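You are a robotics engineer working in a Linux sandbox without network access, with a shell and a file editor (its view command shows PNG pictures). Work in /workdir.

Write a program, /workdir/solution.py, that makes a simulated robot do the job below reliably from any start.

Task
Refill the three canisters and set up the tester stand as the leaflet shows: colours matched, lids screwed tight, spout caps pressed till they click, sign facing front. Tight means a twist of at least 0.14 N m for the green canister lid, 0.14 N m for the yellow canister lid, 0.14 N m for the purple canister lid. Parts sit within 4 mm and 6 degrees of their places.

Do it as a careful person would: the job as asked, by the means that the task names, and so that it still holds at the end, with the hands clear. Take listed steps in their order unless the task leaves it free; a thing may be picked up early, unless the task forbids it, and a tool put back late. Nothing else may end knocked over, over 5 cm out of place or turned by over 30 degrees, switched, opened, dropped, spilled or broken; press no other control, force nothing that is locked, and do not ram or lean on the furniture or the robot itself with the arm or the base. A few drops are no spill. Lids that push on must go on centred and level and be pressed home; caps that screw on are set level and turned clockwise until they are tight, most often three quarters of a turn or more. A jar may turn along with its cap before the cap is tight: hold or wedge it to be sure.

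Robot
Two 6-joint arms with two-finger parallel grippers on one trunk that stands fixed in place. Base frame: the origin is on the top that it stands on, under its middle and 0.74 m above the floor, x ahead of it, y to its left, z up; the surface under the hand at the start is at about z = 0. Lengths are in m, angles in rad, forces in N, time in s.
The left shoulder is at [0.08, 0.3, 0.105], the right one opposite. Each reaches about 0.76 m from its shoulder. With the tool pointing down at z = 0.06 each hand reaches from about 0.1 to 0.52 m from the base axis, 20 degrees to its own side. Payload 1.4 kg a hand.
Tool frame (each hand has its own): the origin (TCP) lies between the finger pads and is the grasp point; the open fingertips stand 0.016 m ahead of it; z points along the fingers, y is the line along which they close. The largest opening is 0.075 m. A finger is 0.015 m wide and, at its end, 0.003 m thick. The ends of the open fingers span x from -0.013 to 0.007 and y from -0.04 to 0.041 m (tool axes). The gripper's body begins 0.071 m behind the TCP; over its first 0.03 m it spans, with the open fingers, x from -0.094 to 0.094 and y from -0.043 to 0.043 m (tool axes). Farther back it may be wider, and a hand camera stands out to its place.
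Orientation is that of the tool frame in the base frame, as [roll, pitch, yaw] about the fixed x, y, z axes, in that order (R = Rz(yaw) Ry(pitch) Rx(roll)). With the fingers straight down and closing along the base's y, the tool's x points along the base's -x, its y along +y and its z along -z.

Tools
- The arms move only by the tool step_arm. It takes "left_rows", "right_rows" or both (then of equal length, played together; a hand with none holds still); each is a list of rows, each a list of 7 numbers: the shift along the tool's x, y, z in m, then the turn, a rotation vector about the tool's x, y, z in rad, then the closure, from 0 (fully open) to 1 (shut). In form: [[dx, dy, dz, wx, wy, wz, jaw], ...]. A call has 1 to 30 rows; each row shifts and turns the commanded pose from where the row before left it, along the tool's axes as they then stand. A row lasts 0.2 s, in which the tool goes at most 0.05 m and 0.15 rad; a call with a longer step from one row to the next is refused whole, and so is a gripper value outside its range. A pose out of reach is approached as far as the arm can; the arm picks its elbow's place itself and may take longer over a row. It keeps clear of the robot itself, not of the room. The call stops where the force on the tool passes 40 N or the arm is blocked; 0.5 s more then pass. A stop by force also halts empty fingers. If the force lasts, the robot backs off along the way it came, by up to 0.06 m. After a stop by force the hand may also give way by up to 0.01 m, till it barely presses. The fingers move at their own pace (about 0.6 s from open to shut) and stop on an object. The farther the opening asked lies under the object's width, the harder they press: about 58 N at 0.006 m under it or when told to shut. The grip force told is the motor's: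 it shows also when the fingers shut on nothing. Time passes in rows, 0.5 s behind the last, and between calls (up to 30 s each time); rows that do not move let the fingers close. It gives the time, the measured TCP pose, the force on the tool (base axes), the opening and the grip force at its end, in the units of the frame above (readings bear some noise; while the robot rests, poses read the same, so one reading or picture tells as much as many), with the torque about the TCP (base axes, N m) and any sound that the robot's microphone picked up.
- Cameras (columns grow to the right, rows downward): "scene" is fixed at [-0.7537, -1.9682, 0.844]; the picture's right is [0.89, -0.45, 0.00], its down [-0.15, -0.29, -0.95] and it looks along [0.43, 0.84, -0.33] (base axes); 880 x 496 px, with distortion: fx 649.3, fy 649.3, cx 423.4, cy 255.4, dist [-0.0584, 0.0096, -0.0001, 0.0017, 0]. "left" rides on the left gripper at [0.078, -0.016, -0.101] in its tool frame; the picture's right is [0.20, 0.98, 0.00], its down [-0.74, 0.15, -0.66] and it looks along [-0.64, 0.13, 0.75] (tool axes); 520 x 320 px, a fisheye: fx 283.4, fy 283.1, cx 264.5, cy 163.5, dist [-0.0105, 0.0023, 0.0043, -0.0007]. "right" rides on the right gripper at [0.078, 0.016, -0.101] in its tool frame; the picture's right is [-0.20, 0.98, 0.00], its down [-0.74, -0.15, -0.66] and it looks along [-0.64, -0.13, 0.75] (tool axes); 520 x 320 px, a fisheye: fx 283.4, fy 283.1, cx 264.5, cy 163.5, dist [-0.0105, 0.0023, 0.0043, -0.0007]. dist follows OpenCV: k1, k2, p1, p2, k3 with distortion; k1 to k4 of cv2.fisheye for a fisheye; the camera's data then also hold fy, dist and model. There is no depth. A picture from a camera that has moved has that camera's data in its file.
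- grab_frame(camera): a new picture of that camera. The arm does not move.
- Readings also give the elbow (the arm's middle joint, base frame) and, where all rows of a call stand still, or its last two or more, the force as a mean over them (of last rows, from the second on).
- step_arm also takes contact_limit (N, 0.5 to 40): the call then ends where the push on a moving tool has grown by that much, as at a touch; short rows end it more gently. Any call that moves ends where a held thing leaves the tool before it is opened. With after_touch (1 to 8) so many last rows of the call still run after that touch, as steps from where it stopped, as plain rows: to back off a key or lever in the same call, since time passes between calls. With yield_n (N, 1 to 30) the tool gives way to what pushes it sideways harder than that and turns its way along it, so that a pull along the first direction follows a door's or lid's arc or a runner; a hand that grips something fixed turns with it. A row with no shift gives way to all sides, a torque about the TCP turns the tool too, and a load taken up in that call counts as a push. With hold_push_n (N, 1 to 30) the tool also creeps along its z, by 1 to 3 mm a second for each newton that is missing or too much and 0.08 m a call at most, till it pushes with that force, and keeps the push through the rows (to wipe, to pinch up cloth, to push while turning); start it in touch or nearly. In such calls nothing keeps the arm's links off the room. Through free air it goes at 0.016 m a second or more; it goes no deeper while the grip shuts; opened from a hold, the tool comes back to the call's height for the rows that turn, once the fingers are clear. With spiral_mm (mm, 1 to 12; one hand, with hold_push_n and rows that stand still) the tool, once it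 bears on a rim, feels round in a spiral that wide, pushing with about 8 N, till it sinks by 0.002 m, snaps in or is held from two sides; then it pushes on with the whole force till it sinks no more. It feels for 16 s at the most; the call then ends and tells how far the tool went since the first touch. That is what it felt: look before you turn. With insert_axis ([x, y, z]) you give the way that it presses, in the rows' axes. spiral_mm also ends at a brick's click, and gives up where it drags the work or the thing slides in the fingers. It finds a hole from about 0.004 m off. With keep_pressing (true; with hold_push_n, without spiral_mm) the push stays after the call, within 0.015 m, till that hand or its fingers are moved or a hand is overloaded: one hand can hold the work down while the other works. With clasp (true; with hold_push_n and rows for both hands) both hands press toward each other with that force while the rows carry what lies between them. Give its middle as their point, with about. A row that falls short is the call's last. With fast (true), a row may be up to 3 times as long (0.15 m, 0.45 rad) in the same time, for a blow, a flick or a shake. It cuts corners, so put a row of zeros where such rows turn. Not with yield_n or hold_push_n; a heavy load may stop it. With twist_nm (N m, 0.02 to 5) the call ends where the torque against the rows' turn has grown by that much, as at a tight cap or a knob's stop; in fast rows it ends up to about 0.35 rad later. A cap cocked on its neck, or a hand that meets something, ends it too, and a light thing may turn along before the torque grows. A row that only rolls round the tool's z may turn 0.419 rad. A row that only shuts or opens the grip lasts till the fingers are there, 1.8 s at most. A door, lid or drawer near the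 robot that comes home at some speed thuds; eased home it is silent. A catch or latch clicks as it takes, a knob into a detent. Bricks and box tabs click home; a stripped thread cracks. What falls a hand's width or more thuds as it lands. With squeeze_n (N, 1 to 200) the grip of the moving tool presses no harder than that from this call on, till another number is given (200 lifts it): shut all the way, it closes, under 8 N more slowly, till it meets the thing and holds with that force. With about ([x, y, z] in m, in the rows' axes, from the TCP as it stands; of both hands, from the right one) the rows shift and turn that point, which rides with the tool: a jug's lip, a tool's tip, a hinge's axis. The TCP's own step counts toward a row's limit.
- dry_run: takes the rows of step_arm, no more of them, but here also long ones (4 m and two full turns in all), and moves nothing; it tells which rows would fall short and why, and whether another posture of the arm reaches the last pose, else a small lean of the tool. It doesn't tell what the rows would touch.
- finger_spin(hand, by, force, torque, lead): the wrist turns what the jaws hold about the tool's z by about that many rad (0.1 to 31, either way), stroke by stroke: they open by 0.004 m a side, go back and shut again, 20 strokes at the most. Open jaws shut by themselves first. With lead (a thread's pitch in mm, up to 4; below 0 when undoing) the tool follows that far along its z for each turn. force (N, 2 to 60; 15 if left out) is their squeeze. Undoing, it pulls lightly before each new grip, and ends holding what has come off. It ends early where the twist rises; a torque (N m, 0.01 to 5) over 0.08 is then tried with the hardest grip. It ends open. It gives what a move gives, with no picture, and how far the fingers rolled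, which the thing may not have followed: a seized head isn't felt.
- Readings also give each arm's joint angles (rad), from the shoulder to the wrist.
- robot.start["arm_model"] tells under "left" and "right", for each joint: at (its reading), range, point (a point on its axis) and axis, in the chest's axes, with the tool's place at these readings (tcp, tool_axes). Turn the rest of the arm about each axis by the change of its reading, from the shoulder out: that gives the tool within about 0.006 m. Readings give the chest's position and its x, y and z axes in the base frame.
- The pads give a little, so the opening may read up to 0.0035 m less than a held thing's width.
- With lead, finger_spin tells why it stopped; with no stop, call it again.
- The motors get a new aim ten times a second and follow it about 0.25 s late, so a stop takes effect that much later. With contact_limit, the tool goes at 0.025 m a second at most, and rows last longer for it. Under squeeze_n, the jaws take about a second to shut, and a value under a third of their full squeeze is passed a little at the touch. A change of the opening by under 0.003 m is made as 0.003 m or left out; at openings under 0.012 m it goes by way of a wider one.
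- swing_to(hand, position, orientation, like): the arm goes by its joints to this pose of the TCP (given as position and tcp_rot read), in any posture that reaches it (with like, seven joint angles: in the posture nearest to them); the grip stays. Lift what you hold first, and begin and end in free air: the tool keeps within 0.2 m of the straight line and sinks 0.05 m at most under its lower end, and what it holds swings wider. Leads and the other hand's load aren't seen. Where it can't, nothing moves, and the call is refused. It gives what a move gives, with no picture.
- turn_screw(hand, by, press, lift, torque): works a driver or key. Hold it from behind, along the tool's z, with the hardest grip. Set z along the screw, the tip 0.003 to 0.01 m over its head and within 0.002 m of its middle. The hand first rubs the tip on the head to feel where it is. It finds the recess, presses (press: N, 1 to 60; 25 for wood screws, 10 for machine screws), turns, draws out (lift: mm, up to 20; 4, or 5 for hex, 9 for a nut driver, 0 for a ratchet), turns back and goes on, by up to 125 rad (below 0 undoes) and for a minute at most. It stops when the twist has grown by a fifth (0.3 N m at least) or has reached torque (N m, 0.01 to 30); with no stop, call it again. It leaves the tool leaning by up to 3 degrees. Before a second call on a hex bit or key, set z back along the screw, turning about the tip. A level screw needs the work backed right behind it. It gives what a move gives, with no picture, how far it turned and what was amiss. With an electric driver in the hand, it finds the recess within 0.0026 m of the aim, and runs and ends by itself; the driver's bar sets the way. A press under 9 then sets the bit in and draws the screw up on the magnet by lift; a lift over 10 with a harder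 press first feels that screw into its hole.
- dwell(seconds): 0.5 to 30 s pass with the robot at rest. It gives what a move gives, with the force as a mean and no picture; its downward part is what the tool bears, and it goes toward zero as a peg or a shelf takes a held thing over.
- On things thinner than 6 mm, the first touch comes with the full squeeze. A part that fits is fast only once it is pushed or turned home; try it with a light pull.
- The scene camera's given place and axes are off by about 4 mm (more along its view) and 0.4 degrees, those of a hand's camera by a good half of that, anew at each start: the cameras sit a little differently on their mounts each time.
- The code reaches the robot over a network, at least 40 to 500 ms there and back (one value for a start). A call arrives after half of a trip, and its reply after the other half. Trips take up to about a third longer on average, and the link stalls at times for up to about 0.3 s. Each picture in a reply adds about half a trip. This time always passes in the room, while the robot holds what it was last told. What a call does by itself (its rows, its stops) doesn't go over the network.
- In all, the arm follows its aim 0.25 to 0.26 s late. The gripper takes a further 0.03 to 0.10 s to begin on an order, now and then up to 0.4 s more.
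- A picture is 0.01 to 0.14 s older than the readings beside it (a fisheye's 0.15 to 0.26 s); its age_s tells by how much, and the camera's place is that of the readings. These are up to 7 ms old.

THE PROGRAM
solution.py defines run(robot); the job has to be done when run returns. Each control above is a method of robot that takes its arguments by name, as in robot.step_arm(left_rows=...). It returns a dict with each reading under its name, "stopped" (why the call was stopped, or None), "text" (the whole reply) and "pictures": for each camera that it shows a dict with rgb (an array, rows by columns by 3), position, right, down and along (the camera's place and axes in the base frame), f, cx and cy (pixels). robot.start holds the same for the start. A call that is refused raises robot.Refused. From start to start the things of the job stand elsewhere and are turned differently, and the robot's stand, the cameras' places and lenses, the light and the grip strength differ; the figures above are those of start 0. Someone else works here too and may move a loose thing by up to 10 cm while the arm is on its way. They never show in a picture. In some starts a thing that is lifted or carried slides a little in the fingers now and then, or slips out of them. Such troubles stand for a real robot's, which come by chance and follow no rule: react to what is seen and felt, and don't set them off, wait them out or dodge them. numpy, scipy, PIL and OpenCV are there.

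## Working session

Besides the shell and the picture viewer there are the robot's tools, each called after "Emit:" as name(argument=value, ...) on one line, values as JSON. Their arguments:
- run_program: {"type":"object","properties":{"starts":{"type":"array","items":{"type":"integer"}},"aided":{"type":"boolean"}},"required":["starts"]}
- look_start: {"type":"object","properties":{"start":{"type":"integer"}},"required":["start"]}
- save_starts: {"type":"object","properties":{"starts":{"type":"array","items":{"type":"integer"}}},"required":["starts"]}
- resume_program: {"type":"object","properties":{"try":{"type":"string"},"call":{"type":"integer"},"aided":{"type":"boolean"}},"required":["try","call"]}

Start 0 reads:
time: 0.0
left_position: [0.3966, 0.2959, 0.125]
left_tcp_rot: [-3.136, -0.007, -3.141]
left_contact_force: [-0.4, -0.3, 0.2]
left_wrist_torque: [0.01, 0.0, 0.0]
left_finger_gap: 0.0751
left_grip_force: 0.0
left_joint angles: [0.009, 0.435, 0.0, 1.295, 1.419, 1.566, 0.009]
left_elbow: [0.1908, 0.2989, 0.3448]
right_position: [0.3972, -0.2951, 0.1246]
right_tcp_rot: [3.135, -0.016, -3.141]
right_contact_force: [-0.2, 0.1, -0.3]
right_wrist_torque: [0.01, -0.02, 0.0]
right_finger_gap: 0.0751
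right_grip_force: 0.1
right_joint angles: [0.009, 0.445, 0.0, 1.285, 1.428, 1.564, 0.009]
right_elbow: [0.193, -0.2989, 0.3431]
chest position: [-0.0001, 0.0, 0.1051]
chest axes: [[1.0, 0.0, 0.0], [0.0, 1.0, 0.0], [0.0, 0.0, 1.0]]
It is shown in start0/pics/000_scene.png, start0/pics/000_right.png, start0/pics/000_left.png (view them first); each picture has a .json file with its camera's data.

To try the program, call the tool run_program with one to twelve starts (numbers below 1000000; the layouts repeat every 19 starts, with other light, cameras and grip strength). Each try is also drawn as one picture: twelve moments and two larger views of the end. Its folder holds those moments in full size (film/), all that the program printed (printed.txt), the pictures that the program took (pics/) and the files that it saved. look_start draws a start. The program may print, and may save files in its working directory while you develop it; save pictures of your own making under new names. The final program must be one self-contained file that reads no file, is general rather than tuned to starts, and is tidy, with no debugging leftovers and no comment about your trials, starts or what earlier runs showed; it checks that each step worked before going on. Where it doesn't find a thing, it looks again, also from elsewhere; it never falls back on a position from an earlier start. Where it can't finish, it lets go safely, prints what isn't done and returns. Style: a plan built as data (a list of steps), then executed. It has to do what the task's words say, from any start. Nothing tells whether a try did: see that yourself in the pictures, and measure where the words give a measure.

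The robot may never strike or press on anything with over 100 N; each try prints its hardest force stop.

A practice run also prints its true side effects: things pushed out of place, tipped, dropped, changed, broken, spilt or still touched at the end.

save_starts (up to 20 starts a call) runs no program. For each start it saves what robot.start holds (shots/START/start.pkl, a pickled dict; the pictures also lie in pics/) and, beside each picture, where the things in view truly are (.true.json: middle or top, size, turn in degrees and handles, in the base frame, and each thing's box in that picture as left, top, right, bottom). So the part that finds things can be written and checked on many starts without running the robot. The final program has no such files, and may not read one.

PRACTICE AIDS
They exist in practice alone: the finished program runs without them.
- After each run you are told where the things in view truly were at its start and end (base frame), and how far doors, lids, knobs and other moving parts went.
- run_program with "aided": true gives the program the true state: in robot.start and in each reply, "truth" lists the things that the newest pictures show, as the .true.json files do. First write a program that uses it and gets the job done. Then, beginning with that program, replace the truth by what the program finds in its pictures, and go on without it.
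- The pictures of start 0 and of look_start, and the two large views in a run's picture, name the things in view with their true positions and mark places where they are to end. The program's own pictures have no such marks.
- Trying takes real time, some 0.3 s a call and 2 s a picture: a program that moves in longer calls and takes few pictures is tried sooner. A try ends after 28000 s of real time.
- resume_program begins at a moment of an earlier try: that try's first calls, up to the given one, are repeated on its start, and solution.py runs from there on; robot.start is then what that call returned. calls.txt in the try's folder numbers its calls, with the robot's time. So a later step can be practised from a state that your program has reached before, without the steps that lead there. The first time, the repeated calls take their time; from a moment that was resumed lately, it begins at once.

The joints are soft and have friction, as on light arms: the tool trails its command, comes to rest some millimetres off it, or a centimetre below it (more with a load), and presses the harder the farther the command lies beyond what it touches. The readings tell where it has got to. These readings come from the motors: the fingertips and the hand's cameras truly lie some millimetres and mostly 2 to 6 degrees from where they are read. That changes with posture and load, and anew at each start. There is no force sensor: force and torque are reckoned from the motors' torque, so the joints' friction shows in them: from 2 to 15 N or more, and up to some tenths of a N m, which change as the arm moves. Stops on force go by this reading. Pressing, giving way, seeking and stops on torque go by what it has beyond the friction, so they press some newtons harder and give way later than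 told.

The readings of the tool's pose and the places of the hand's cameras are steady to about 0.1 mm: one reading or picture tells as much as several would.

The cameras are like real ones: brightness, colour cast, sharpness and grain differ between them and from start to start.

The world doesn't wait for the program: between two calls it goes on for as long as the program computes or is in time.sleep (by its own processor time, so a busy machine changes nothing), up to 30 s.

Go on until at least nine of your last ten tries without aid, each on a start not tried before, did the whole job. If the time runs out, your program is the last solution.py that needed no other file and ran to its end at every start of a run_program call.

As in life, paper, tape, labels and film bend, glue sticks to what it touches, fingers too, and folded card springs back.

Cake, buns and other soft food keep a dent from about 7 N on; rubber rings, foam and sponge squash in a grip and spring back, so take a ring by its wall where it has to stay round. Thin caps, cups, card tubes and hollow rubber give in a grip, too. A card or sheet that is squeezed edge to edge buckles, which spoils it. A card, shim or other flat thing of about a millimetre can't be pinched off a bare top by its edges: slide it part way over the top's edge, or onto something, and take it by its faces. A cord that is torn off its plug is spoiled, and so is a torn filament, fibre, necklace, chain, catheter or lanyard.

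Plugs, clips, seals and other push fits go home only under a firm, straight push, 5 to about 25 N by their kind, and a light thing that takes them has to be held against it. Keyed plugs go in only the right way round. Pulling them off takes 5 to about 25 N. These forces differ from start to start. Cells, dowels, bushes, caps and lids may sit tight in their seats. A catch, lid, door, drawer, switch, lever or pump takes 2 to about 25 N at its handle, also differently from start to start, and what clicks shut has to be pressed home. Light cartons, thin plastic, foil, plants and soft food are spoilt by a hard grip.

```bash
cd /workdir; ls -laR . | head -50; cat start0/pics/*.json; nproc; free -g; python3 -c "import cv2, numpy, scipy; print(cv2.__version__, numpy.__version__, scipy.__version__)"
```

```text
.:
total 16
drwxr-xr-x  4 agent agent 4096 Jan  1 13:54 .
drwxr-xr-x 22 root  root  4096 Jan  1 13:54 ..
drwxr-xr-x  2 agent agent 4096 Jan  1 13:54 pics
drwxr-xr-x  3 agent agent 4096 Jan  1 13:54 start0

./pics:
total 8
drwxr-xr-x 2 agent agent 4096 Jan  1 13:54 .
drwxr-xr-x 4 agent agent 4096 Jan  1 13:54 ..

./start0:
total 12
drwxr-xr-x 3 agent agent 4096 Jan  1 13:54 .
drwxr-xr-x 4 agent agent 4096 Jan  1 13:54 ..
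drwxr-xr-x 2 agent agent 4096 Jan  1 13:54 pics

./start0/pics:
total 1116
drwxr-xr-x 2 agent agent   4096 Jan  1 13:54 .
drwxr-xr-x 3 agent agent   4096 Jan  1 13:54 ..
-rw-r--r-- 1 agent agent    276 Jan  1  1970 000_left.json
-rw-r--r-- 1 agent agent 247708 Jan  1  1970 000_left.png
-rw-r--r-- 1 agent agent    277 Jan  1  1970 000_right.json
-rw-r--r-- 1 agent agent 217531 Jan  1  1970 000_right.png
-rw-r--r-- 1 agent agent    277 Jan  1  1970 000_scene.json
-rw-r--r-- 1 agent agent 649502 Jan  1  1970 000_scene.png
{"position": [0.3186, 0.2818, 0.2256], "right": [-0.2024, 0.9793, -0.0031], "down": [0.7437, 0.1557, 0.6502], "along": [0.6372, 0.1292, -0.7598], "f": 283.4, "cx": 264.5, "cy": 163.5, "fy": 283.1, "dist": [-0.0105, 0.0023, 0.0043, -0.0007], "model": "fisheye", "age_s": 0.207}{"position": [0.3207, -0.2803, 0.2266], "right": [0.2047, 0.9788, 0.0048], "down": [0.7486, -0.1598, 0.6434], "along": [0.6306, -0.1281, -0.7655], "f": 283.4, "cx": 264.5, "cy": 163.5, "fy": 283.1, "dist": [-0.0105, 0.0023, 0.0043, -0.0007], "model": "fisheye", "age_s": 0.193}{"position": [-0.7537, -1.9682, 0.844], "right": [0.8931, -0.4498, 0.0], "down": [-0.1462, -0.2902, -0.9457], "along": [0.4254, 0.8447, -0.325], "f": 649.3, "cx": 423.4, "cy": 255.4, "fy": 649.3, "dist": [-0.0584, 0.0096, -0.0001, 0.0017, 0], "model": "radial", "age_s": 0.119}2
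               total        used        free      shared  buff/cache   available
Mem:               3           0           3           0           0           3
Swap:              0           0           0
4.12.0 2.3.5 1.16.1
```

View /workdir/start0/pics/000_scene.png

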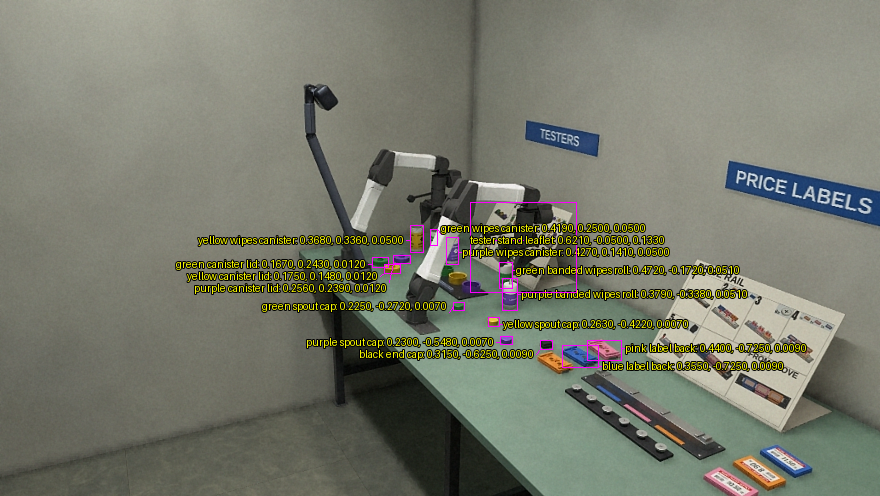

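View /workdir/start0/pics/000_left.png

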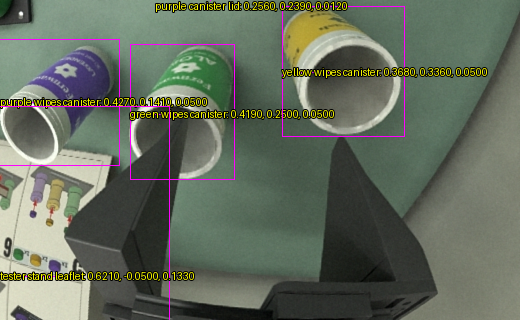

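View /workdir/start0/pics/000_right.png

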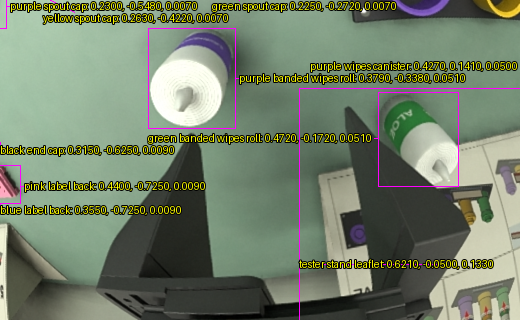

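Emit:
save_starts(starts=[0,1,2,3,4,5,6,7,8,9,10,11,12,13,14,15,16,17,18])

```text
shots/0: start.pkl, pics/000_scene.true.json, pics/000_right.true.json, pics/000_left.true.json
shots/1: start.pkl, pics/000_scene.true.json, pics/000_right.true.json, pics/000_left.true.json
shots/2: start.pkl, pics/000_scene.true.json, pics/000_right.true.json, pics/000_left.true.json
shots/3: start.pkl, pics/000_scene.true.json, pics/000_right.true.json, pics/000_left.true.json
shots/4: start.pkl, pics/000_scene.true.json, pics/000_right.true.json, pics/000_left.true.json
shots/5: start.pkl, pics/000_scene.true.json, pics/000_right.true.json, pics/000_left.true.json
shots/6: start.pkl, pics/000_scene.true.json, pics/000_right.true.json, pics/000_left.true.json
shots/7: start.pkl, pics/000_scene.true.json, pics/000_right.true.json, pics/000_left.true.json
shots/8: start.pkl, pics/000_scene.true.json, pics/000_right.true.json, pics/000_left.true.json
shots/9: start.pkl, pics/000_scene.true.json, pics/000_right.true.json, pics/000_left.true.json
shots/10: start.pkl, pics/000_scene.true.json, pics/000_right.true.json, pics/000_left.true.json
shots/11: start.pkl, pics/000_scene.true.json, pics/000_right.true.json, pics/000_left.true.json
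shots/12: start.pkl, pics/000_scene.true.json, pics/000_right.true.json, pics/000_left.true.json
shots/13: start.pkl, pics/000_scene.true.json, pics/000_right.true.json, pics/000_left.true.json
shots/14: start.pkl, pics/000_scene.true.json, pics/000_right.true.json, pics/000_left.true.json
shots/15: start.pkl, pics/000_scene.true.json, pics/000_right.true.json, pics/000_left.true.json
shots/16: start.pkl, pics/000_scene.true.json, pics/000_right.true.json, pics/000_left.true.json
shots/17: start.pkl, pics/000_scene.true.json, pics/000_right.true.json, pics/000_left.true.json
shots/18: start.pkl, pics/000_scene.true.json, pics/000_right.true.json, pics/000_left.true.json
```

```bash
cd /workdir; ls shots/0 shots/0/pics; cat shots/0/pics/*.true.json; echo; python3 -c "
import pickle
d=pickle.load(open('shots/0/start.pkl','rb'))
for k,v in d.items():
    if k=='pictures':
        for c,p in v.items(): print(c,{a:(b if a!='rgb' else b.shape) for a,b in p.items()})
    else: print(k,repr(v))
"
```

```text
shots/0:
pics
start.pkl

shots/0/pics:
000_left.json
000_left.png
000_left.true.json
000_right.json
000_right.png
000_right.true.json
000_scene.json
000_scene.png
000_scene.true.json
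{"time_s": 0.0, "things": [{"name": "green wipes canister", "centre": [0.419, 0.25, 0.05], "size": [0.054, 0.054, 0.1], "yaw": -79.0, "tilt": 0, "foot_top_z": [0.0, 0.1], "box": [130, 44, 234, 179]}, {"name": "green banded wipes roll", "centre": [0.472, -0.172, 0.051], "size": [0.044, 0.044, 0.101], "yaw": -39.0, "tilt": 0, "foot_top_z": [0.0, 0.101]}, {"name": "yellow wipes canister", "centre": [0.368, 0.336, 0.05], "size": [0.054, 0.054, 0.1], "yaw": 29.0, "tilt": 0, "foot_top_z": [0.0, 0.1], "box": [282, 6, 404, 136]}, {"name": "purple wipes canister", "centre": [0.427, 0.141, 0.05], "size": [0.054, 0.054, 0.1], "yaw": 10.0, "tilt": 0, "foot_top_z": [0.0, 0.1], "box": [-2, 39, 119, 165]}, {"name": "purple banded wipes roll", "centre": [0.379, -0.338, 0.051], "size": [0.044, 0.044, 0.101], "yaw": -111.0, "tilt": 0, "foot_top_z": [0.0, 0.101]}, {"name": "green canister lid", "centre": [0.167, 0.243, 0.012], "size": [0.062, 0.062, 0.023], "yaw": -91.0, "tilt": 0, "foot_top_z": [0.0, 0.023]}, {"name": "green spout cap", "centre": [0.225, -0.272, 0.007], "size": [0.033, 0.033, 0.014], "yaw": 65.0, "tilt": 0, "foot_top_z": [0.0, 0.014]}, {"name": "yellow canister lid", "centre": [0.175, 0.148, 0.012], "size": [0.062, 0.062, 0.023], "yaw": -103.0, "tilt": 0, "foot_top_z": [0.0, 0.023]}, {"name": "yellow spout cap", "centre": [0.263, -0.422, 0.007], "size": [0.033, 0.033, 0.014], "yaw": -73.0, "tilt": 0, "foot_top_z": [0.0, 0.014]}, {"name": "purple canister lid", "centre": [0.256, 0.239, 0.012], "size": [0.062, 0.062, 0.023], "yaw": -106.0, "tilt": 0, "foot_top_z": [0.0, 0.023], "box": [155, -157, 266, -72]}, {"name": "purple spout cap", "centre": [0.23, -0.548, 0.007], "size": [0.033, 0.033, 0.014], "yaw": 95.0, "tilt": 0, "foot_top_z": [0.0, 0.014]}, {"name": "tester stand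 leaflet", "centre": [0.621, -0.05, 0.133], "size": [0.42, 0.193, 0.265], "yaw": -89.0, "tilt": 0, "foot_top_z": [0.0, 0.265], "box": [-55, 106, 169, 449]}, {"name": "black end cap", "centre": [0.315, -0.625, 0.009], "size": [0.022, 0.03, 0.017], "yaw": -98.0, "tilt": 0, "foot_top_z": [0.0, 0.017]}, {"name": "blue label back", "centre": [0.355, -0.725, 0.009], "size": [0.09, 0.05, 0.018], "yaw": -86.0, "tilt": 0, "foot_top_z": [0.0, 0.019]}, {"name": "pink label back", "centre": [0.44, -0.725, 0.009], "size": [0.09, 0.05, 0.018], "yaw": -96.0, "tilt": 0, "foot_top_z": [0.0, 0.019]}]}{"time_s": 0.0, "things": [{"name": "green wipes canister", "centre": [0.419, 0.25, 0.05], "size": [0.054, 0.054, 0.1], "yaw": -79.0, "tilt": 0, "foot_top_z": [0.0, 0.1]}, {"name": "green banded wipes roll", "centre": [0.472, -0.172, 0.051], "size": [0.044, 0.044, 0.101], "yaw": -39.0, "tilt": 0, "foot_top_z": [0.0, 0.101], "box": [378, 92, 458, 186]}, {"name": "yellow wipes canister", "centre": [0.368, 0.336, 0.05], "size": [0.054, 0.054, 0.1], "yaw": 29.0, "tilt": 0, "foot_top_z": [0.0, 0.1]}, {"name": "purple wipes canister", "centre": [0.427, 0.141, 0.05], "size": [0.054, 0.054, 0.1], "yaw": 10.0, "tilt": 0, "foot_top_z": [0.0, 0.1], "box": [563, 46, 579, 84]}, {"name": "purple banded wipes roll", "centre": [0.379, -0.338, 0.051], "size": [0.044, 0.044, 0.101], "yaw": -111.0, "tilt": 0, "foot_top_z": [0.0, 0.101], "box": [148, 28, 235, 128]}, {"name": "green canister lid", "centre": [0.167, 0.243, 0.012], "size": [0.062, 0.062, 0.023], "yaw": -91.0, "tilt": 0, "foot_top_z": [0.0, 0.023]}, {"name": "green spout cap", "centre": [0.225, -0.272, 0.007], "size": [0.033, 0.033, 0.014], "yaw": 65.0, "tilt": 0, "foot_top_z": [0.0, 0.014], "box": [212, -157, 267, -122]}, {"name": "yellow canister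 lid", "centre": [0.175, 0.148, 0.012], "size": [0.062, 0.062, 0.023], "yaw": -103.0, "tilt": 0, "foot_top_z": [0.0, 0.023]}, {"name": "yellow spout cap", "centre": [0.263, -0.422, 0.007], "size": [0.033, 0.033, 0.014], "yaw": -73.0, "tilt": 0, "foot_top_z": [0.0, 0.014], "box": [43, -65, 105, -4]}, {"name": "purple canister lid", "centre": [0.256, 0.239, 0.012], "size": [0.062, 0.062, 0.023], "yaw": -106.0, "tilt": 0, "foot_top_z": [0.0, 0.023]}, {"name": "purple spout cap", "centre": [0.23, -0.548, 0.007], "size": [0.033, 0.033, 0.014], "yaw": 95.0, "tilt": 0, "foot_top_z": [0.0, 0.014], "box": [-37, -31, 6, 28]}, {"name": "tester stand leaflet", "centre": [0.621, -0.05, 0.133], "size": [0.42, 0.193, 0.265], "yaw": -89.0, "tilt": 0, "foot_top_z": [0.0, 0.265], "box": [299, 88, 583, 443]}, {"name": "black end cap", "centre": [0.315, -0.625, 0.009], "size": [0.022, 0.03, 0.017], "yaw": -98.0, "tilt": 0, "foot_top_z": [0.0, 0.017], "box": [-39, 75, -7, 113]}, {"name": "blue label back", "centre": [0.355, -0.725, 0.009], "size": [0.09, 0.05, 0.018], "yaw": -86.0, "tilt": 0, "foot_top_z": [0.0, 0.019], "box": [-56, 109, -11, 163]}, {"name": "pink label back", "centre": [0.44, -0.725, 0.009], "size": [0.09, 0.05, 0.018], "yaw": -96.0, "tilt": 0, "foot_top_z": [0.0, 0.019], "box": [-28, 165, 20, 203]}]}{"time_s": 0.0, "things": [{"name": "green wipes canister", "centre": [0.419, 0.25, 0.05], "size": [0.054, 0.054, 0.1], "yaw": -79.0, "tilt": 0, "foot_top_z": [0.0, 0.1], "box": [430, 229, 437, 245]}, {"name": "green banded wipes roll", "centre": [0.472, -0.172, 0.051], "size": [0.044, 0.044, 0.101], "yaw": -39.0, "tilt": 0, "foot_top_z": [0.0, 0.101], "box": [499, 262, 512, 288]}, {"name": "yellow wipes canister", "centre": [0.368, 0.336, 0.05], "size": [0.054, 0.054, 0.1], "yaw":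 29.0, "tilt": 0, "foot_top_z": [0.0, 0.1], "box": [410, 225, 423, 252]}, {"name": "purple wipes canister", "centre": [0.427, 0.141, 0.05], "size": [0.054, 0.054, 0.1], "yaw": 10.0, "tilt": 0, "foot_top_z": [0.0, 0.1], "box": [446, 237, 458, 264]}, {"name": "purple banded wipes roll", "centre": [0.379, -0.338, 0.051], "size": [0.044, 0.044, 0.101], "yaw": -111.0, "tilt": 0, "foot_top_z": [0.0, 0.101], "box": [502, 278, 517, 310]}, {"name": "green canister lid", "centre": [0.167, 0.243, 0.012], "size": [0.062, 0.062, 0.023], "yaw": -91.0, "tilt": 0, "foot_top_z": [0.0, 0.023], "box": [372, 257, 388, 267]}, {"name": "green spout cap", "centre": [0.225, -0.272, 0.007], "size": [0.033, 0.033, 0.014], "yaw": 65.0, "tilt": 0, "foot_top_z": [0.0, 0.014], "box": [453, 302, 464, 310]}, {"name": "yellow canister lid", "centre": [0.175, 0.148, 0.012], "size": [0.062, 0.062, 0.023], "yaw": -103.0, "tilt": 0, "foot_top_z": [0.0, 0.023], "box": [384, 264, 400, 273]}, {"name": "yellow spout cap", "centre": [0.263, -0.422, 0.007], "size": [0.033, 0.033, 0.014], "yaw": -73.0, "tilt": 0, "foot_top_z": [0.0, 0.014], "box": [488, 317, 499, 326]}, {"name": "purple canister lid", "centre": [0.256, 0.239, 0.012], "size": [0.062, 0.062, 0.023], "yaw": -106.0, "tilt": 0, "foot_top_z": [0.0, 0.023], "box": [393, 255, 410, 263]}, {"name": "purple spout cap", "centre": [0.23, -0.548, 0.007], "size": [0.033, 0.033, 0.014], "yaw": 95.0, "tilt": 0, "foot_top_z": [0.0, 0.014], "box": [500, 336, 512, 344]}, {"name": "tester stand leaflet", "centre": [0.621, -0.05, 0.133], "size": [0.42, 0.193, 0.265], "yaw": -89.0, "tilt": 0, "foot_top_z": [0.0, 0.265], "box": [470, 202, 576, 292]}, {"name": "black end cap", "centre": [0.315, -0.625, 0.009], "size": [0.022, 0.03, 0.017], "yaw": -98.0, "tilt": 0, "foot_top_z":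 [0.0, 0.017], "box": [540, 340, 552, 349]}, {"name": "blue label back", "centre": [0.355, -0.725, 0.009], "size": [0.09, 0.05, 0.018], "yaw": -86.0, "tilt": 0, "foot_top_z": [0.0, 0.019], "box": [562, 345, 598, 367]}, {"name": "pink label back", "centre": [0.44, -0.725, 0.009], "size": [0.09, 0.05, 0.018], "yaw": -96.0, "tilt": 0, "foot_top_z": [0.0, 0.019], "box": [587, 340, 621, 360]}]}
stopped None
text 'time: 0.0\nleft_position: [0.3966, 0.2959, 0.125]\nleft_tcp_rot: [-3.136, -0.007, -3.141]\nleft_contact_force: [-0.4, -0.3, 0.2]\nleft_wrist_torque: [0.01, 0.0, 0.0]\nleft_finger_gap: 0.0751\nleft_grip_force: 0.0\nleft_joint angles: [0.009, 0.435, 0.0, 1.295, 1.419, 1.566, 0.009]\nleft_elbow: [0.1908, 0.2989, 0.3448]\nright_position: [0.3972, -0.2951, 0.1246]\nright_tcp_rot: [3.135, -0.016, -3.141]\nright_contact_force: [-0.2, 0.1, -0.3]\nright_wrist_torque: [0.01, -0.02, 0.0]\nright_finger_gap: 0.0751\nright_grip_force: 0.1\nright_joint angles: [0.009, 0.445, 0.0, 1.285, 1.428, 1.564, 0.009]\nright_elbow: [0.193, -0.2989, 0.3431]\nchest position: [-0.0001, 0.0, 0.1051]\nchest axes: [[1.0, 0.0, 0.0], [0.0, 1.0, 0.0], [0.0, 0.0, 1.0]]'
time 0.0
left_position [0.3966, 0.2959, 0.125]
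left_tcp_rot [-3.136, -0.007, -3.141]
left_contact_force [-0.4, -0.3, 0.2]
left_wrist_torque [0.01, 0.0, 0.0]
left_finger_gap 0.0751
left_grip_force 0.0
left_joint angles [0.009, 0.435, 0.0, 1.295, 1.419, 1.566, 0.009]
left_elbow [0.1908, 0.2989, 0.3448]
right_position [0.3972, -0.2951, 0.1246]
right_tcp_rot [3.135, -0.016, -3.141]
right_contact_force [-0.2, 0.1, -0.3]
right_wrist_torque [0.01, -0.02, 0.0]
right_finger_gap 0.0751
right_grip_force 0.1
right_joint angles [0.009, 0.445, 0.0, 1.285, 1.428, 1.564, 0.009]
right_elbow [0.193, -0.2989, 0.3431]
chest position [-0.0001, 0.0, 0.1051]
chest axes [[1.0, 0.0, 0.0], [0.0, 1.0, 0.0], [0.0, 0.0, 1.0]]
scene {'position': array([-0.7537, -1.9682,  0.844 ]), 'right': array([ 0.8931, -0.4498,  0.    ]), 'down': array([-0.1462, -0.2902, -0.9457]), 'along': array([ 0.4254,  0.8447, -0.325 ]), 'f': 649.3, 'cx': 423.4, 'cy': 255.4, 'fy': 649.3, 'dist': array([-0.0584,  0.0096, -0.0001,  0.0017,  0.    ]), 'model': 'radial', 'age_s': 0.119, 'rgb': (496, 880, 3)}
right {'position': array([ 0.3207, -0.2803,  0.2266]), 'right': array([0.2047, 0.9788, 0.0048]), 'down': array([ 0.7486, -0.1598,  0.6434]), 'along': array([ 0.6306, -0.1281, -0.7655]), 'f': 283.4, 'cx': 264.5, 'cy': 163.5, 'fy': 283.1, 'dist': array([-0.0105,  0.0023,  0.0043, -0.0007]), 'model': 'fisheye', 'age_s': 0.193, 'rgb': (320, 520, 3)}
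left {'position': array([0.3186, 0.2818, 0.2256]), 'right': array([-0.2024,  0.9793, -0.0031]), 'down': array([0.7437, 0.1557, 0.6502]), 'along': array([ 0.6372,  0.1292, -0.7598]), 'f': 283.4, 'cx': 264.5, 'cy': 163.5, 'fy': 283.1, 'dist': array([-0.0105,  0.0023,  0.0043, -0.0007]), 'model': 'fisheye', 'age_s': 0.207, 'rgb': (320, 520, 3)}
arm_model {'left': {'at': [0.0082, 0.43441, 0.0, 1.29486, 1.41965, 1.56556, 0.0089], 'range': [[-2.58309, 3.01942], [-1.53589, 2.05949], [0.0, 0.0], [0.03491, 3.05433], [-1.53589, 1.53589], [0.03491, 3.10669], [-2.05949, 2.05949]], 'point': [[0.06, 0.3, -0.0409], [0.08, 0.2998, 0.0], [0.08, 0.2998, 0.0], [0.1911, 0.2989, 0.2395], [0.4425, 0.2969, 0.2601], [0.4814, 0.2966, 0.1858], [0.4417, 0.2967, 0.1508]], 'axis': [[0.0, 0.0, -1.0], [0.0081, 1.0, 0.0], [0.0, 0.0, 0.0], [0.0081, 1.0, 0.0], [0.0081, 1.0, 0.0], [0.9999, -0.0081, -0.0073], [0.0073, 0.0052, 1.0]], 'slides': [False, False, False, False, False, False, False], 'tcp': [0.3967, 0.296, 0.0201], 'tool_axes': [[-1.0, -0.0008, 0.0073], [-0.0008, 1.0, -0.0052], [-0.0073, -0.0052, -1.0]]}, 'right': {'at': [0.00925, 0.44436, 0.0, 1.28491, 1.42785, 1.56294, 0.00942], 'range': [[-2.58309, 3.01942], [-1.53589, 2.05949], [0.0, 0.0], [0.03491, 3.05433], [-1.53589, 1.53589], [0.03491, 3.10669], [-2.05949, 2.05949]], 'point': [[0.06, -0.3, -0.0409], [0.08, -0.2998, 0.0], [0.08, -0.2998, 0.0], [0.1935, -0.2987, 0.2384], [0.4449, -0.2964, 0.259], [0.4832, -0.2961, 0.1844], [0.4432, -0.2962, 0.1497]], 'axis': [[0.0, 0.0, 1.0], [-0.0092, 1.0, 0.0], [0.0, 0.0, 0.0], [-0.0092, 1.0, 0.0], [-0.0092, 1.0, 0.0], [-0.9998, -0.0092, 0.0156], [-0.0156, 0.0076, -0.9998]], 'slides': [False, False, False, False, False, False, False], 'tcp': [0.3971, -0.2952, 0.0194], 'tool_axes': [[-0.9999, 0.0002, 0.0156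], [0.0003, 1.0, 0.0076], [-0.0156, 0.0076, -0.9998]]}}
```

```bash
cd /workdir; python3 -c "
import json
for s in range(19):
    t=json.load(open(f'shots/{s}/pics/000_scene.true.json'))
    c=json.load(open(f'shots/{s}/pics/000_scene.json'))
    print('---',s,c['position'],c['along'],c['f'])
    for x in t['things']:
        print('  ',x['name'],x['centre'],x['size'],x['yaw'],x['tilt'], {k:v for k,v in x.items() if k not in ('name','centre','size','yaw','tilt','foot_top_z','box')})
" | head -150
```

```text
--- 0 [-0.7537, -1.9682, 0.844] [0.4254, 0.8447, -0.325] 649.3
   green wipes canister [0.419, 0.25, 0.05] [0.054, 0.054, 0.1] -79.0 0 {}
   green banded wipes roll [0.472, -0.172, 0.051] [0.044, 0.044, 0.101] -39.0 0 {}
   yellow wipes canister [0.368, 0.336, 0.05] [0.054, 0.054, 0.1] 29.0 0 {}
   purple wipes canister [0.427, 0.141, 0.05] [0.054, 0.054, 0.1] 10.0 0 {}
   purple banded wipes roll [0.379, -0.338, 0.051] [0.044, 0.044, 0.101] -111.0 0 {}
   green canister lid [0.167, 0.243, 0.012] [0.062, 0.062, 0.023] -91.0 0 {}
   green spout cap [0.225, -0.272, 0.007] [0.033, 0.033, 0.014] 65.0 0 {}
   yellow canister lid [0.175, 0.148, 0.012] [0.062, 0.062, 0.023] -103.0 0 {}
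   yellow spout cap [0.263, -0.422, 0.007] [0.033, 0.033, 0.014] -73.0 0 {}
   purple canister lid [0.256, 0.239, 0.012] [0.062, 0.062, 0.023] -106.0 0 {}
   purple spout cap [0.23, -0.548, 0.007] [0.033, 0.033, 0.014] 95.0 0 {}
   tester stand leaflet [0.621, -0.05, 0.133] [0.42, 0.193, 0.265] -89.0 0 {}
   black end cap [0.315, -0.625, 0.009] [0.022, 0.03, 0.017] -98.0 0 {}
   blue label back [0.355, -0.725, 0.009] [0.09, 0.05, 0.018] -86.0 0 {}
   pink label back [0.44, -0.725, 0.009] [0.09, 0.05, 0.018] -96.0 0 {}
--- 1 [-0.039, -0.198, 1.1195] [0.211, 0.0141, -0.9774] 506.6
   green wipes canister [0.412, 0.124, 0.05] [0.054, 0.054, 0.1] -91.0 0 {}
   green banded wipes roll [0.178, -0.292, 0.051] [0.044, 0.044, 0.101] -179.0 0 {}
   yellow wipes canister [0.524, 0.185, 0.05] [0.054, 0.054, 0.1] -21.0 0 {}
   yellow banded wipes roll [0.125, -0.513, 0.051] [0.044, 0.044, 0.101] 76.0 0 {}
   purple wipes canister [0.451, -0.006, 0.05] [0.054, 0.054, 0.1] -18.0 0 {}
   purple banded wipes roll [0.454, -0.195, 0.051] [0.044, 0.044, 0.101] 5.0 0 {}
   tester sign [0.194, -0.14, 0.028] [0.15, 0.003, 0.045] -61.0 0 {}
   green canister lid [0.289, 0.242, 0.012] [0.062, 0.062, 0.023] -122.0 0 {}
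   green spout cap [0.298, -0.401, 0.007] [0.033, 0.033, 0.014] -70.0 0 {}
   yellow canister lid [0.207, -0.004, 0.012] [0.062, 0.062, 0.023] -119.0 0 {}
   yellow spout cap [0.184, -0.44, 0.007] [0.033, 0.033, 0.014] -109.0 0 {}
   purple canister lid [0.29, 0.15, 0.012] [0.062, 0.062, 0.023] -88.0 0 {}
   purple spout cap [0.38, -0.505, 0.007] [0.033, 0.033, 0.014] -7.0 0 {}
   slotted block [0.194, -0.14, 0.008] [0.1, 0.032, 0.015] -61.0 0 {}
   tester stand leaflet [0.625, -0.104, 0.133] [0.42, 0.193, 0.265] -91.0 0 {}
--- 2 [-0.0109, -0.1826, 1.1423] [0.19, -0.037, -0.9811] 649.3
   green wipes canister [0.405, 0.139, 0.05] [0.054, 0.054, 0.1] -92.0 0 {}
   green banded wipes roll [0.181, -0.502, 0.051] [0.044, 0.044, 0.101] -131.0 0 {}
   yellow wipes canister [0.497, 0.226, 0.05] [0.054, 0.054, 0.1] -33.0 0 {}
   yellow banded wipes roll [0.252, -0.671, 0.051] [0.044, 0.044, 0.101] 139.0 0 {}
   purple wipes canister [0.395, 0.044, 0.05] [0.054, 0.054, 0.1] -1.0 0 {}
   purple banded wipes roll [0.172, -0.31, 0.051] [0.044, 0.044, 0.101] 149.0 0 {}
   tester sign [0.172, -0.197, 0.028] [0.15, 0.003, 0.045] -117.0 0 {}
   green canister lid [0.245, 0.254, 0.012] [0.062, 0.062, 0.023] -91.0 0 {}
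   green spout cap [0.334, -0.385, 0.007] [0.033, 0.033, 0.014] -86.0 0 {}
   yellow canister lid [0.145, 0.015, 0.012] [0.062, 0.062, 0.023] -110.0 0 {}
   yellow spout cap [0.321, -0.471, 0.007] [0.033, 0.033, 0.014] -27.0 0 {}
   purple canister lid [0.3, 0.144, 0.012] [0.062, 0.062, 0.023] -124.0 0 {}
   purple spout cap [0.322, -0.584, 0.007] [0.033, 0.033, 0.014] -76.0 0 {}
   tester stand leaflet [0.573, -0.142, 0.133] [0.42, 0.193, 0.265] -96.0 0 {}
   slotted block [0.172, -0.197, 0.008] [0.1, 0.032, 0.015] -117.0 0 {}
--- 3 [-0.1664, 0.2837, 1.3544] [0.358, -0.1654, -0.919] 649.3
   green wipes canister [0.452, 0.226, 0.05] [0.054, 0.054, 0.1] -97.0 0 {}
   green banded wipes roll [0.199, -0.396, 0.051] [0.044, 0.044, 0.101] -108.0 0 {}
   yellow wipes canister [0.418, 0.368, 0.05] [0.054, 0.054, 0.1] -47.0 0 {}
   yellow banded wipes roll [0.432, -0.244, 0.051] [0.044, 0.044, 0.101] -25.0 0 {}
   purple wipes canister [0.399, 0.128, 0.05] [0.054, 0.054, 0.1] -7.0 0 {}
   purple banded wipes roll [0.13, -0.084, 0.051] [0.044, 0.044, 0.101] 84.0 0 {}
   tester sign [0.207, 0.022, 0.028] [0.15, 0.003, 0.045] -82.0 0 {}
   green canister lid [0.198, 0.336, 0.012] [0.062, 0.062, 0.023] 50.0 0 {}
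   green spout cap [0.236, -0.262, 0.007] [0.033, 0.033, 0.014] 9.0 0 {}
   yellow canister lid [0.211, 0.166, 0.012] [0.062, 0.062, 0.023] -68.0 0 {}
   yellow spout cap [0.362, -0.281, 0.007] [0.033, 0.033, 0.014] -58.0 0 {}
   purple canister lid [0.367, 0.27, 0.012] [0.062, 0.062, 0.023] -103.0 0 {}
   purple spout cap [0.386, -0.388, 0.007] [0.033, 0.033, 0.014] -34.0 0 {}
   tester stand leaflet [0.595, -0.143, 0.133] [0.42, 0.193, 0.265] -84.0 0 {}
   slotted block [0.207, 0.022, 0.008] [0.1, 0.032, 0.015] -82.0 0 {}
   black end cap [0.315, -0.625, 0.009] [0.022, 0.03, 0.017] -98.0 0 {}
--- 4 [-0.1078, -0.1308, 1.1062] [0.4019, 0.0756, -0.9126] 649.3
   green wipes canister [0.431, 0.33, 0.05] [0.054, 0.054, 0.1] 20.0 0 {}
   green banded wipes roll [0.366, -0.369, 0.051] [0.044, 0.044, 0.101] 17.0 0 {}
   yellow wipes canister [0.407, 0.424, 0.05] [0.054, 0.054, 0.1] -23.0 0 {}
   yellow banded wipes roll [0.503, -0.402, 0.051] [0.044, 0.044, 0.101] 80.0 0 {}
   purple wipes canister [0.449, 0.22, 0.05] [0.054, 0.054, 0.1] -74.0 0 {}
   purple banded wipes roll [0.417, -0.138, 0.051] [0.044, 0.044, 0.101] 59.0 0 {}
   tester sign [0.178, -0.021, 0.028] [0.15, 0.003, 0.045] -72.0 0 {}
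   green canister lid [0.184, 0.354, 0.012] [0.062, 0.062, 0.023] -94.0 0 {}
   green spout cap [0.18, -0.19, 0.007] [0.033, 0.033, 0.014] -112.0 0 {}
   yellow canister lid [0.226, 0.218, 0.012] [0.062, 0.062, 0.023] -107.0 0 {}
   yellow spout cap [0.208, -0.296, 0.007] [0.033, 0.033, 0.014] -112.0 0 {}
   purple canister lid [0.321, 0.252, 0.012] [0.062, 0.062, 0.023] -98.0 0 {}
   purple spout cap [0.389, -0.234, 0.007] [0.033, 0.033, 0.014] -126.0 0 {}
   black end cap [0.315, -0.525, 0.009] [0.022, 0.03, 0.017] -98.0 0 {}
   tester stand leaflet [0.607, 0.106, 0.133] [0.42, 0.193, 0.265] -94.0 0 {}
   blue label back [0.355, -0.625, 0.009] [0.09, 0.05, 0.018] -86.0 0 {}
--- 5 [-0.1545, 0.0269, 1.0415] [0.4077, 0.0514, -0.9117] 649.3
   green wipes canister [0.415, 0.334, 0.05] [0.054, 0.054, 0.1] -91.0 0 {}
   green banded wipes roll [0.168, -0.121, 0.051] [0.044, 0.044, 0.101] -60.0 0 {}
   yellow wipes canister [0.414, 0.424, 0.05] [0.054, 0.054, 0.1] -52.0 0 {}
   yellow banded wipes roll [0.426, 0.036, 0.051] [0.044, 0.044, 0.101] 80.0 0 {}
   purple wipes canister [0.452, 0.18, 0.05] [0.054, 0.054, 0.1] -180.0 0 {}
   purple banded wipes roll [0.401, -0.269, 0.051] [0.044, 0.044, 0.101] 162.0 0 {}
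   tester sign [0.167, 0.059, 0.028] [0.15, 0.003, 0.045] -100.0 0 {}
   green canister lid [0.305, 0.476, 0.012] [0.062, 0.062, 0.023] -97.0 0 {}
   green spout cap [0.376, -0.166, 0.007] [0.033, 0.033, 0.014] -164.0 0 {}
   yellow canister lid [0.207, 0.222, 0.012] [0.062, 0.062, 0.023] -72.0 0 {}
   yellow spout cap [0.296, -0.166, 0.007] [0.033, 0.033, 0.014] -12.0 0 {}
   purple canister lid [0.325, 0.333, 0.012] [0.062, 0.062, 0.023] -84.0 0 {}
   purple spout cap [0.332, -0.317, 0.007] [0.033, 0.033, 0.014] -108.0 0 {}
   black end cap [0.315, -0.525, 0.009] [0.022, 0.03, 0.017] -98.0 0 {}
   tester stand leaflet [0.589, -0.08, 0.133] [0.42, 0.193, 0.265] -91.0 0 {}
   slotted block [0.167, 0.059, 0.008] [0.1, 0.032, 0.015] -100.0 0 {}
--- 6 [-0.3043, -0.4518, 0.7961] [0.5888, 0.4661, -0.6603] 649.3
   green wipes canister [0.531, 0.343, 0.05] [0.054, 0.054, 0.1] -74.0 0 {}
   green banded wipes roll [0.5, -0.331, 0.051] [0.044, 0.044, 0.101] 117.0 0 {}
   yellow wipes canister [0.408, 0.517, 0.05] [0.054, 0.054, 0.1] 124.0 0 {}
   yellow banded wipes roll [0.344, -0.207, 0.051] [0.044, 0.044, 0.101] 96.0 0 {}
   purple wipes canister [0.399, 0.294, 0.05] [0.054, 0.054, 0.1] 7.0 0 {}
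   purple banded wipes roll [0.145, 0.005, 0.051] [0.044, 0.044, 0.101] -149.0 0 {}
   tester sign [0.184, 0.157, 0.028] [0.15, 0.003, 0.045] -74.0 0 {}
   green canister lid [0.196, 0.453, 0.012] [0.062, 0.062, 0.023] -121.0 0 {}
   green spout cap [0.215, -0.107, 0.007] [0.033, 0.033, 0.014] 130.0 0 {}
   yellow canister lid [0.285, 0.288, 0.012] [0.062, 0.062, 0.023] -96.0 0 {}
   yellow spout cap [0.352, -0.135, 0.007] [0.033, 0.033, 0.014] -176.0 0 {}
   purple canister lid [0.306, 0.412, 0.012] [0.062, 0.062, 0.023] -100.0 0 {}
   purple spout cap [0.319, -0.308, 0.007] [0.033, 0.033, 0.014] -120.0 0 {}
   black end cap [0.315, -0.475, 0.009] [0.022, 0.03, 0.017] -98.0 0 {}
   slotted block [0.184, 0.157, 0.008] [0.1, 0.032, 0.015] -74.0 0 {}
   blue label back [0.355, -0.575, 0.009] [0.09, 0.05, 0.018] -86.0 0 {}
--- 7 [0.0219, 0.3134, 1.1795] [0.1822, -0.0058, -0.9832] 628.9
   green wipes canister [0.41, 0.639, 0.05] [0.054, 0.054, 0.1] -96.0 0 {}
   green banded wipes roll [0.096, 0.089, 0.051] [0.044, 0.044, 0.101] -128.0 0 {}
   yellow wipes canister [0.404, 0.751, 0.05] [0.054, 0.054, 0.1] -71.0 0 {}
   yellow banded wipes roll [0.224, 0.005, 0.051] [0.044, 0.044, 0.101] 129.0 0 {}
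   purple wipes canister [0.377, 0.539, 0.05] [0.054, 0.054, 0.1] -89.0 0 {}
   purple banded wipes roll [0.183, 0.202, 0.051] [0.044, 0.044, 0.101] 102.0 0 {}
   tester sign [0.2, 0.429, 0.028] [0.15, 0.003, 0.045] -89.0 0 {}
   green canister lid [0.27, 0.738, 0.012] [0.062, 0.062, 0.023] -104.0 0 {}
   green spout cap [0.293, 0.141, 0.007] [0.033, 0.033, 0.014] -116.0 0 {}
   yellow canister lid [0.285, 0.526, 0.012] [0.062, 0.062, 0.023] -83.0 0 {}
   yellow spout cap [0.382, 0.125, 0.007] [0.033, 0.033, 0.014] -40.0 0 {}
   purple canister lid [0.259, 0.628, 0.012] [0.062, 0.062, 0.023] -158.0 0 {}
   purple spout cap [0.173, -0.137, 0.007] [0.033, 0.033, 0.014] 13.0 0 {}
   blue label back [0.355, -0.325, 0.009] [0.09, 0.05, 0.018] -86.0 0 {}
   pink label back [0.44, -0.325, 0.009] [0.09, 0.05, 0.018] -96.0 0 {}
   black end cap [0.315, -0.225, 0.009] [0.022, 0.03, 0.017] -98.0 0 {}
--- 8 [-0.3441, -0.7443, 0.4443] [0.6163, 0.7213, -0.3161] 649.3
   green wipes canister [0.488, 0.295, 0.05] [0.054, 0.054, 0.1] -89.0 0 {}
   green banded wipes roll [0.468, -0.355, 0.051] [0.044, 0.044, 0.101] -46.0 0 {}
   yellow wipes canister [0.485, 0.416, 0.05] [0.054, 0.054, 0.1] 148.0 0 {}
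   yellow banded wipes roll [0.373, -0.414, 0.051] [0.044, 0.044, 0.101] 120.0 0 {}
   purple wipes canister [0.371, 0.273, 0.05] [0.054, 0.054, 0.1] -13.0 0 {}
   purple banded wipes roll [0.284, -0.442, 0.051] [0.044, 0.044, 0.101] -86.0 0 {}
   tester sign [0.182, 0.106, 0.028] [0.15, 0.003, 0.045] -52.0 0 {}
   green canister lid [0.278, 0.418, 0.012] [0.062, 0.062, 0.023] -84.0 0 {}
   green spout cap [0.23, -0.116, 0.007] [0.033, 0.033, 0.014] 105.0 0 {}
   yellow canister lid [0.171, 0.235, 0.012] [0.062, 0.062, 0.023] -121.0 0 {}
   yellow spout cap [0.132, -0.16, 0.007] [0.033, 0.033, 0.014] 72.0 0 {}
   purple canister lid [0.262, 0.29, 0.012] [0.062, 0.062, 0.023] -93.0 0 {}
   purple spout cap [0.393, -0.283, 0.007] [0.033, 0.033, 0.014] -103.0 0 {}
   black end cap [0.315, -0.525, 0.009] [0.022, 0.03, 0.017] -98.0 0 {}
   slotted block [0.182, 0.106, 0.008] [0.1, 0.032, 0.015] -52.0 0 {}
   tester stand leaflet [0.585, -0.027, 0.133] [0.42, 0.193, 0.265] -102.0 0 {}Exception ignored on flushing sys.stdout:
BrokenPipeError: [Errno 32] Broken pipe
```

Emit:
look_start(start=1)

```text
time: 0.0
left_position: [0.3946, 0.2957, 0.1216]
left_tcp_rot: [-3.135, -0.014, -3.14]
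left_contact_force: [-0.3, 0.7, 0.8]
left_wrist_torque: [-0.03, 0.02, -0.01]
left_finger_gap: 0.075
left_grip_force: 0.0
left_joint angles: [0.009, 0.431, 0.0, 1.316, 1.408, 1.564, 0.01]
left_elbow: [0.1899, 0.299, 0.345]
right_position: [0.3963, -0.2956, 0.1248]
right_tcp_rot: [3.135, -0.017, 3.138]
right_contact_force: [-0.2, 0.0, -1.0]
right_wrist_torque: [0.02, -0.01, 0.0]
right_finger_gap: 0.075
right_grip_force: 0.1
right_joint angles: [0.007, 0.443, 0.0, 1.286, 1.431, 1.564, 0.01]
right_elbow: [0.193, -0.299, 0.344]
chest position: [0.0001, -0.0001, 0.1048]
chest axes: [[1.0, 0.0, 0.0], [0.0, 1.0, 0.0], [0.0, 0.0, 1.0]]
pictures: runs/002_start1/pics/000_scene.png, runs/002_start1/pics/000_right.png, runs/002_start1/pics/000_left.png
```

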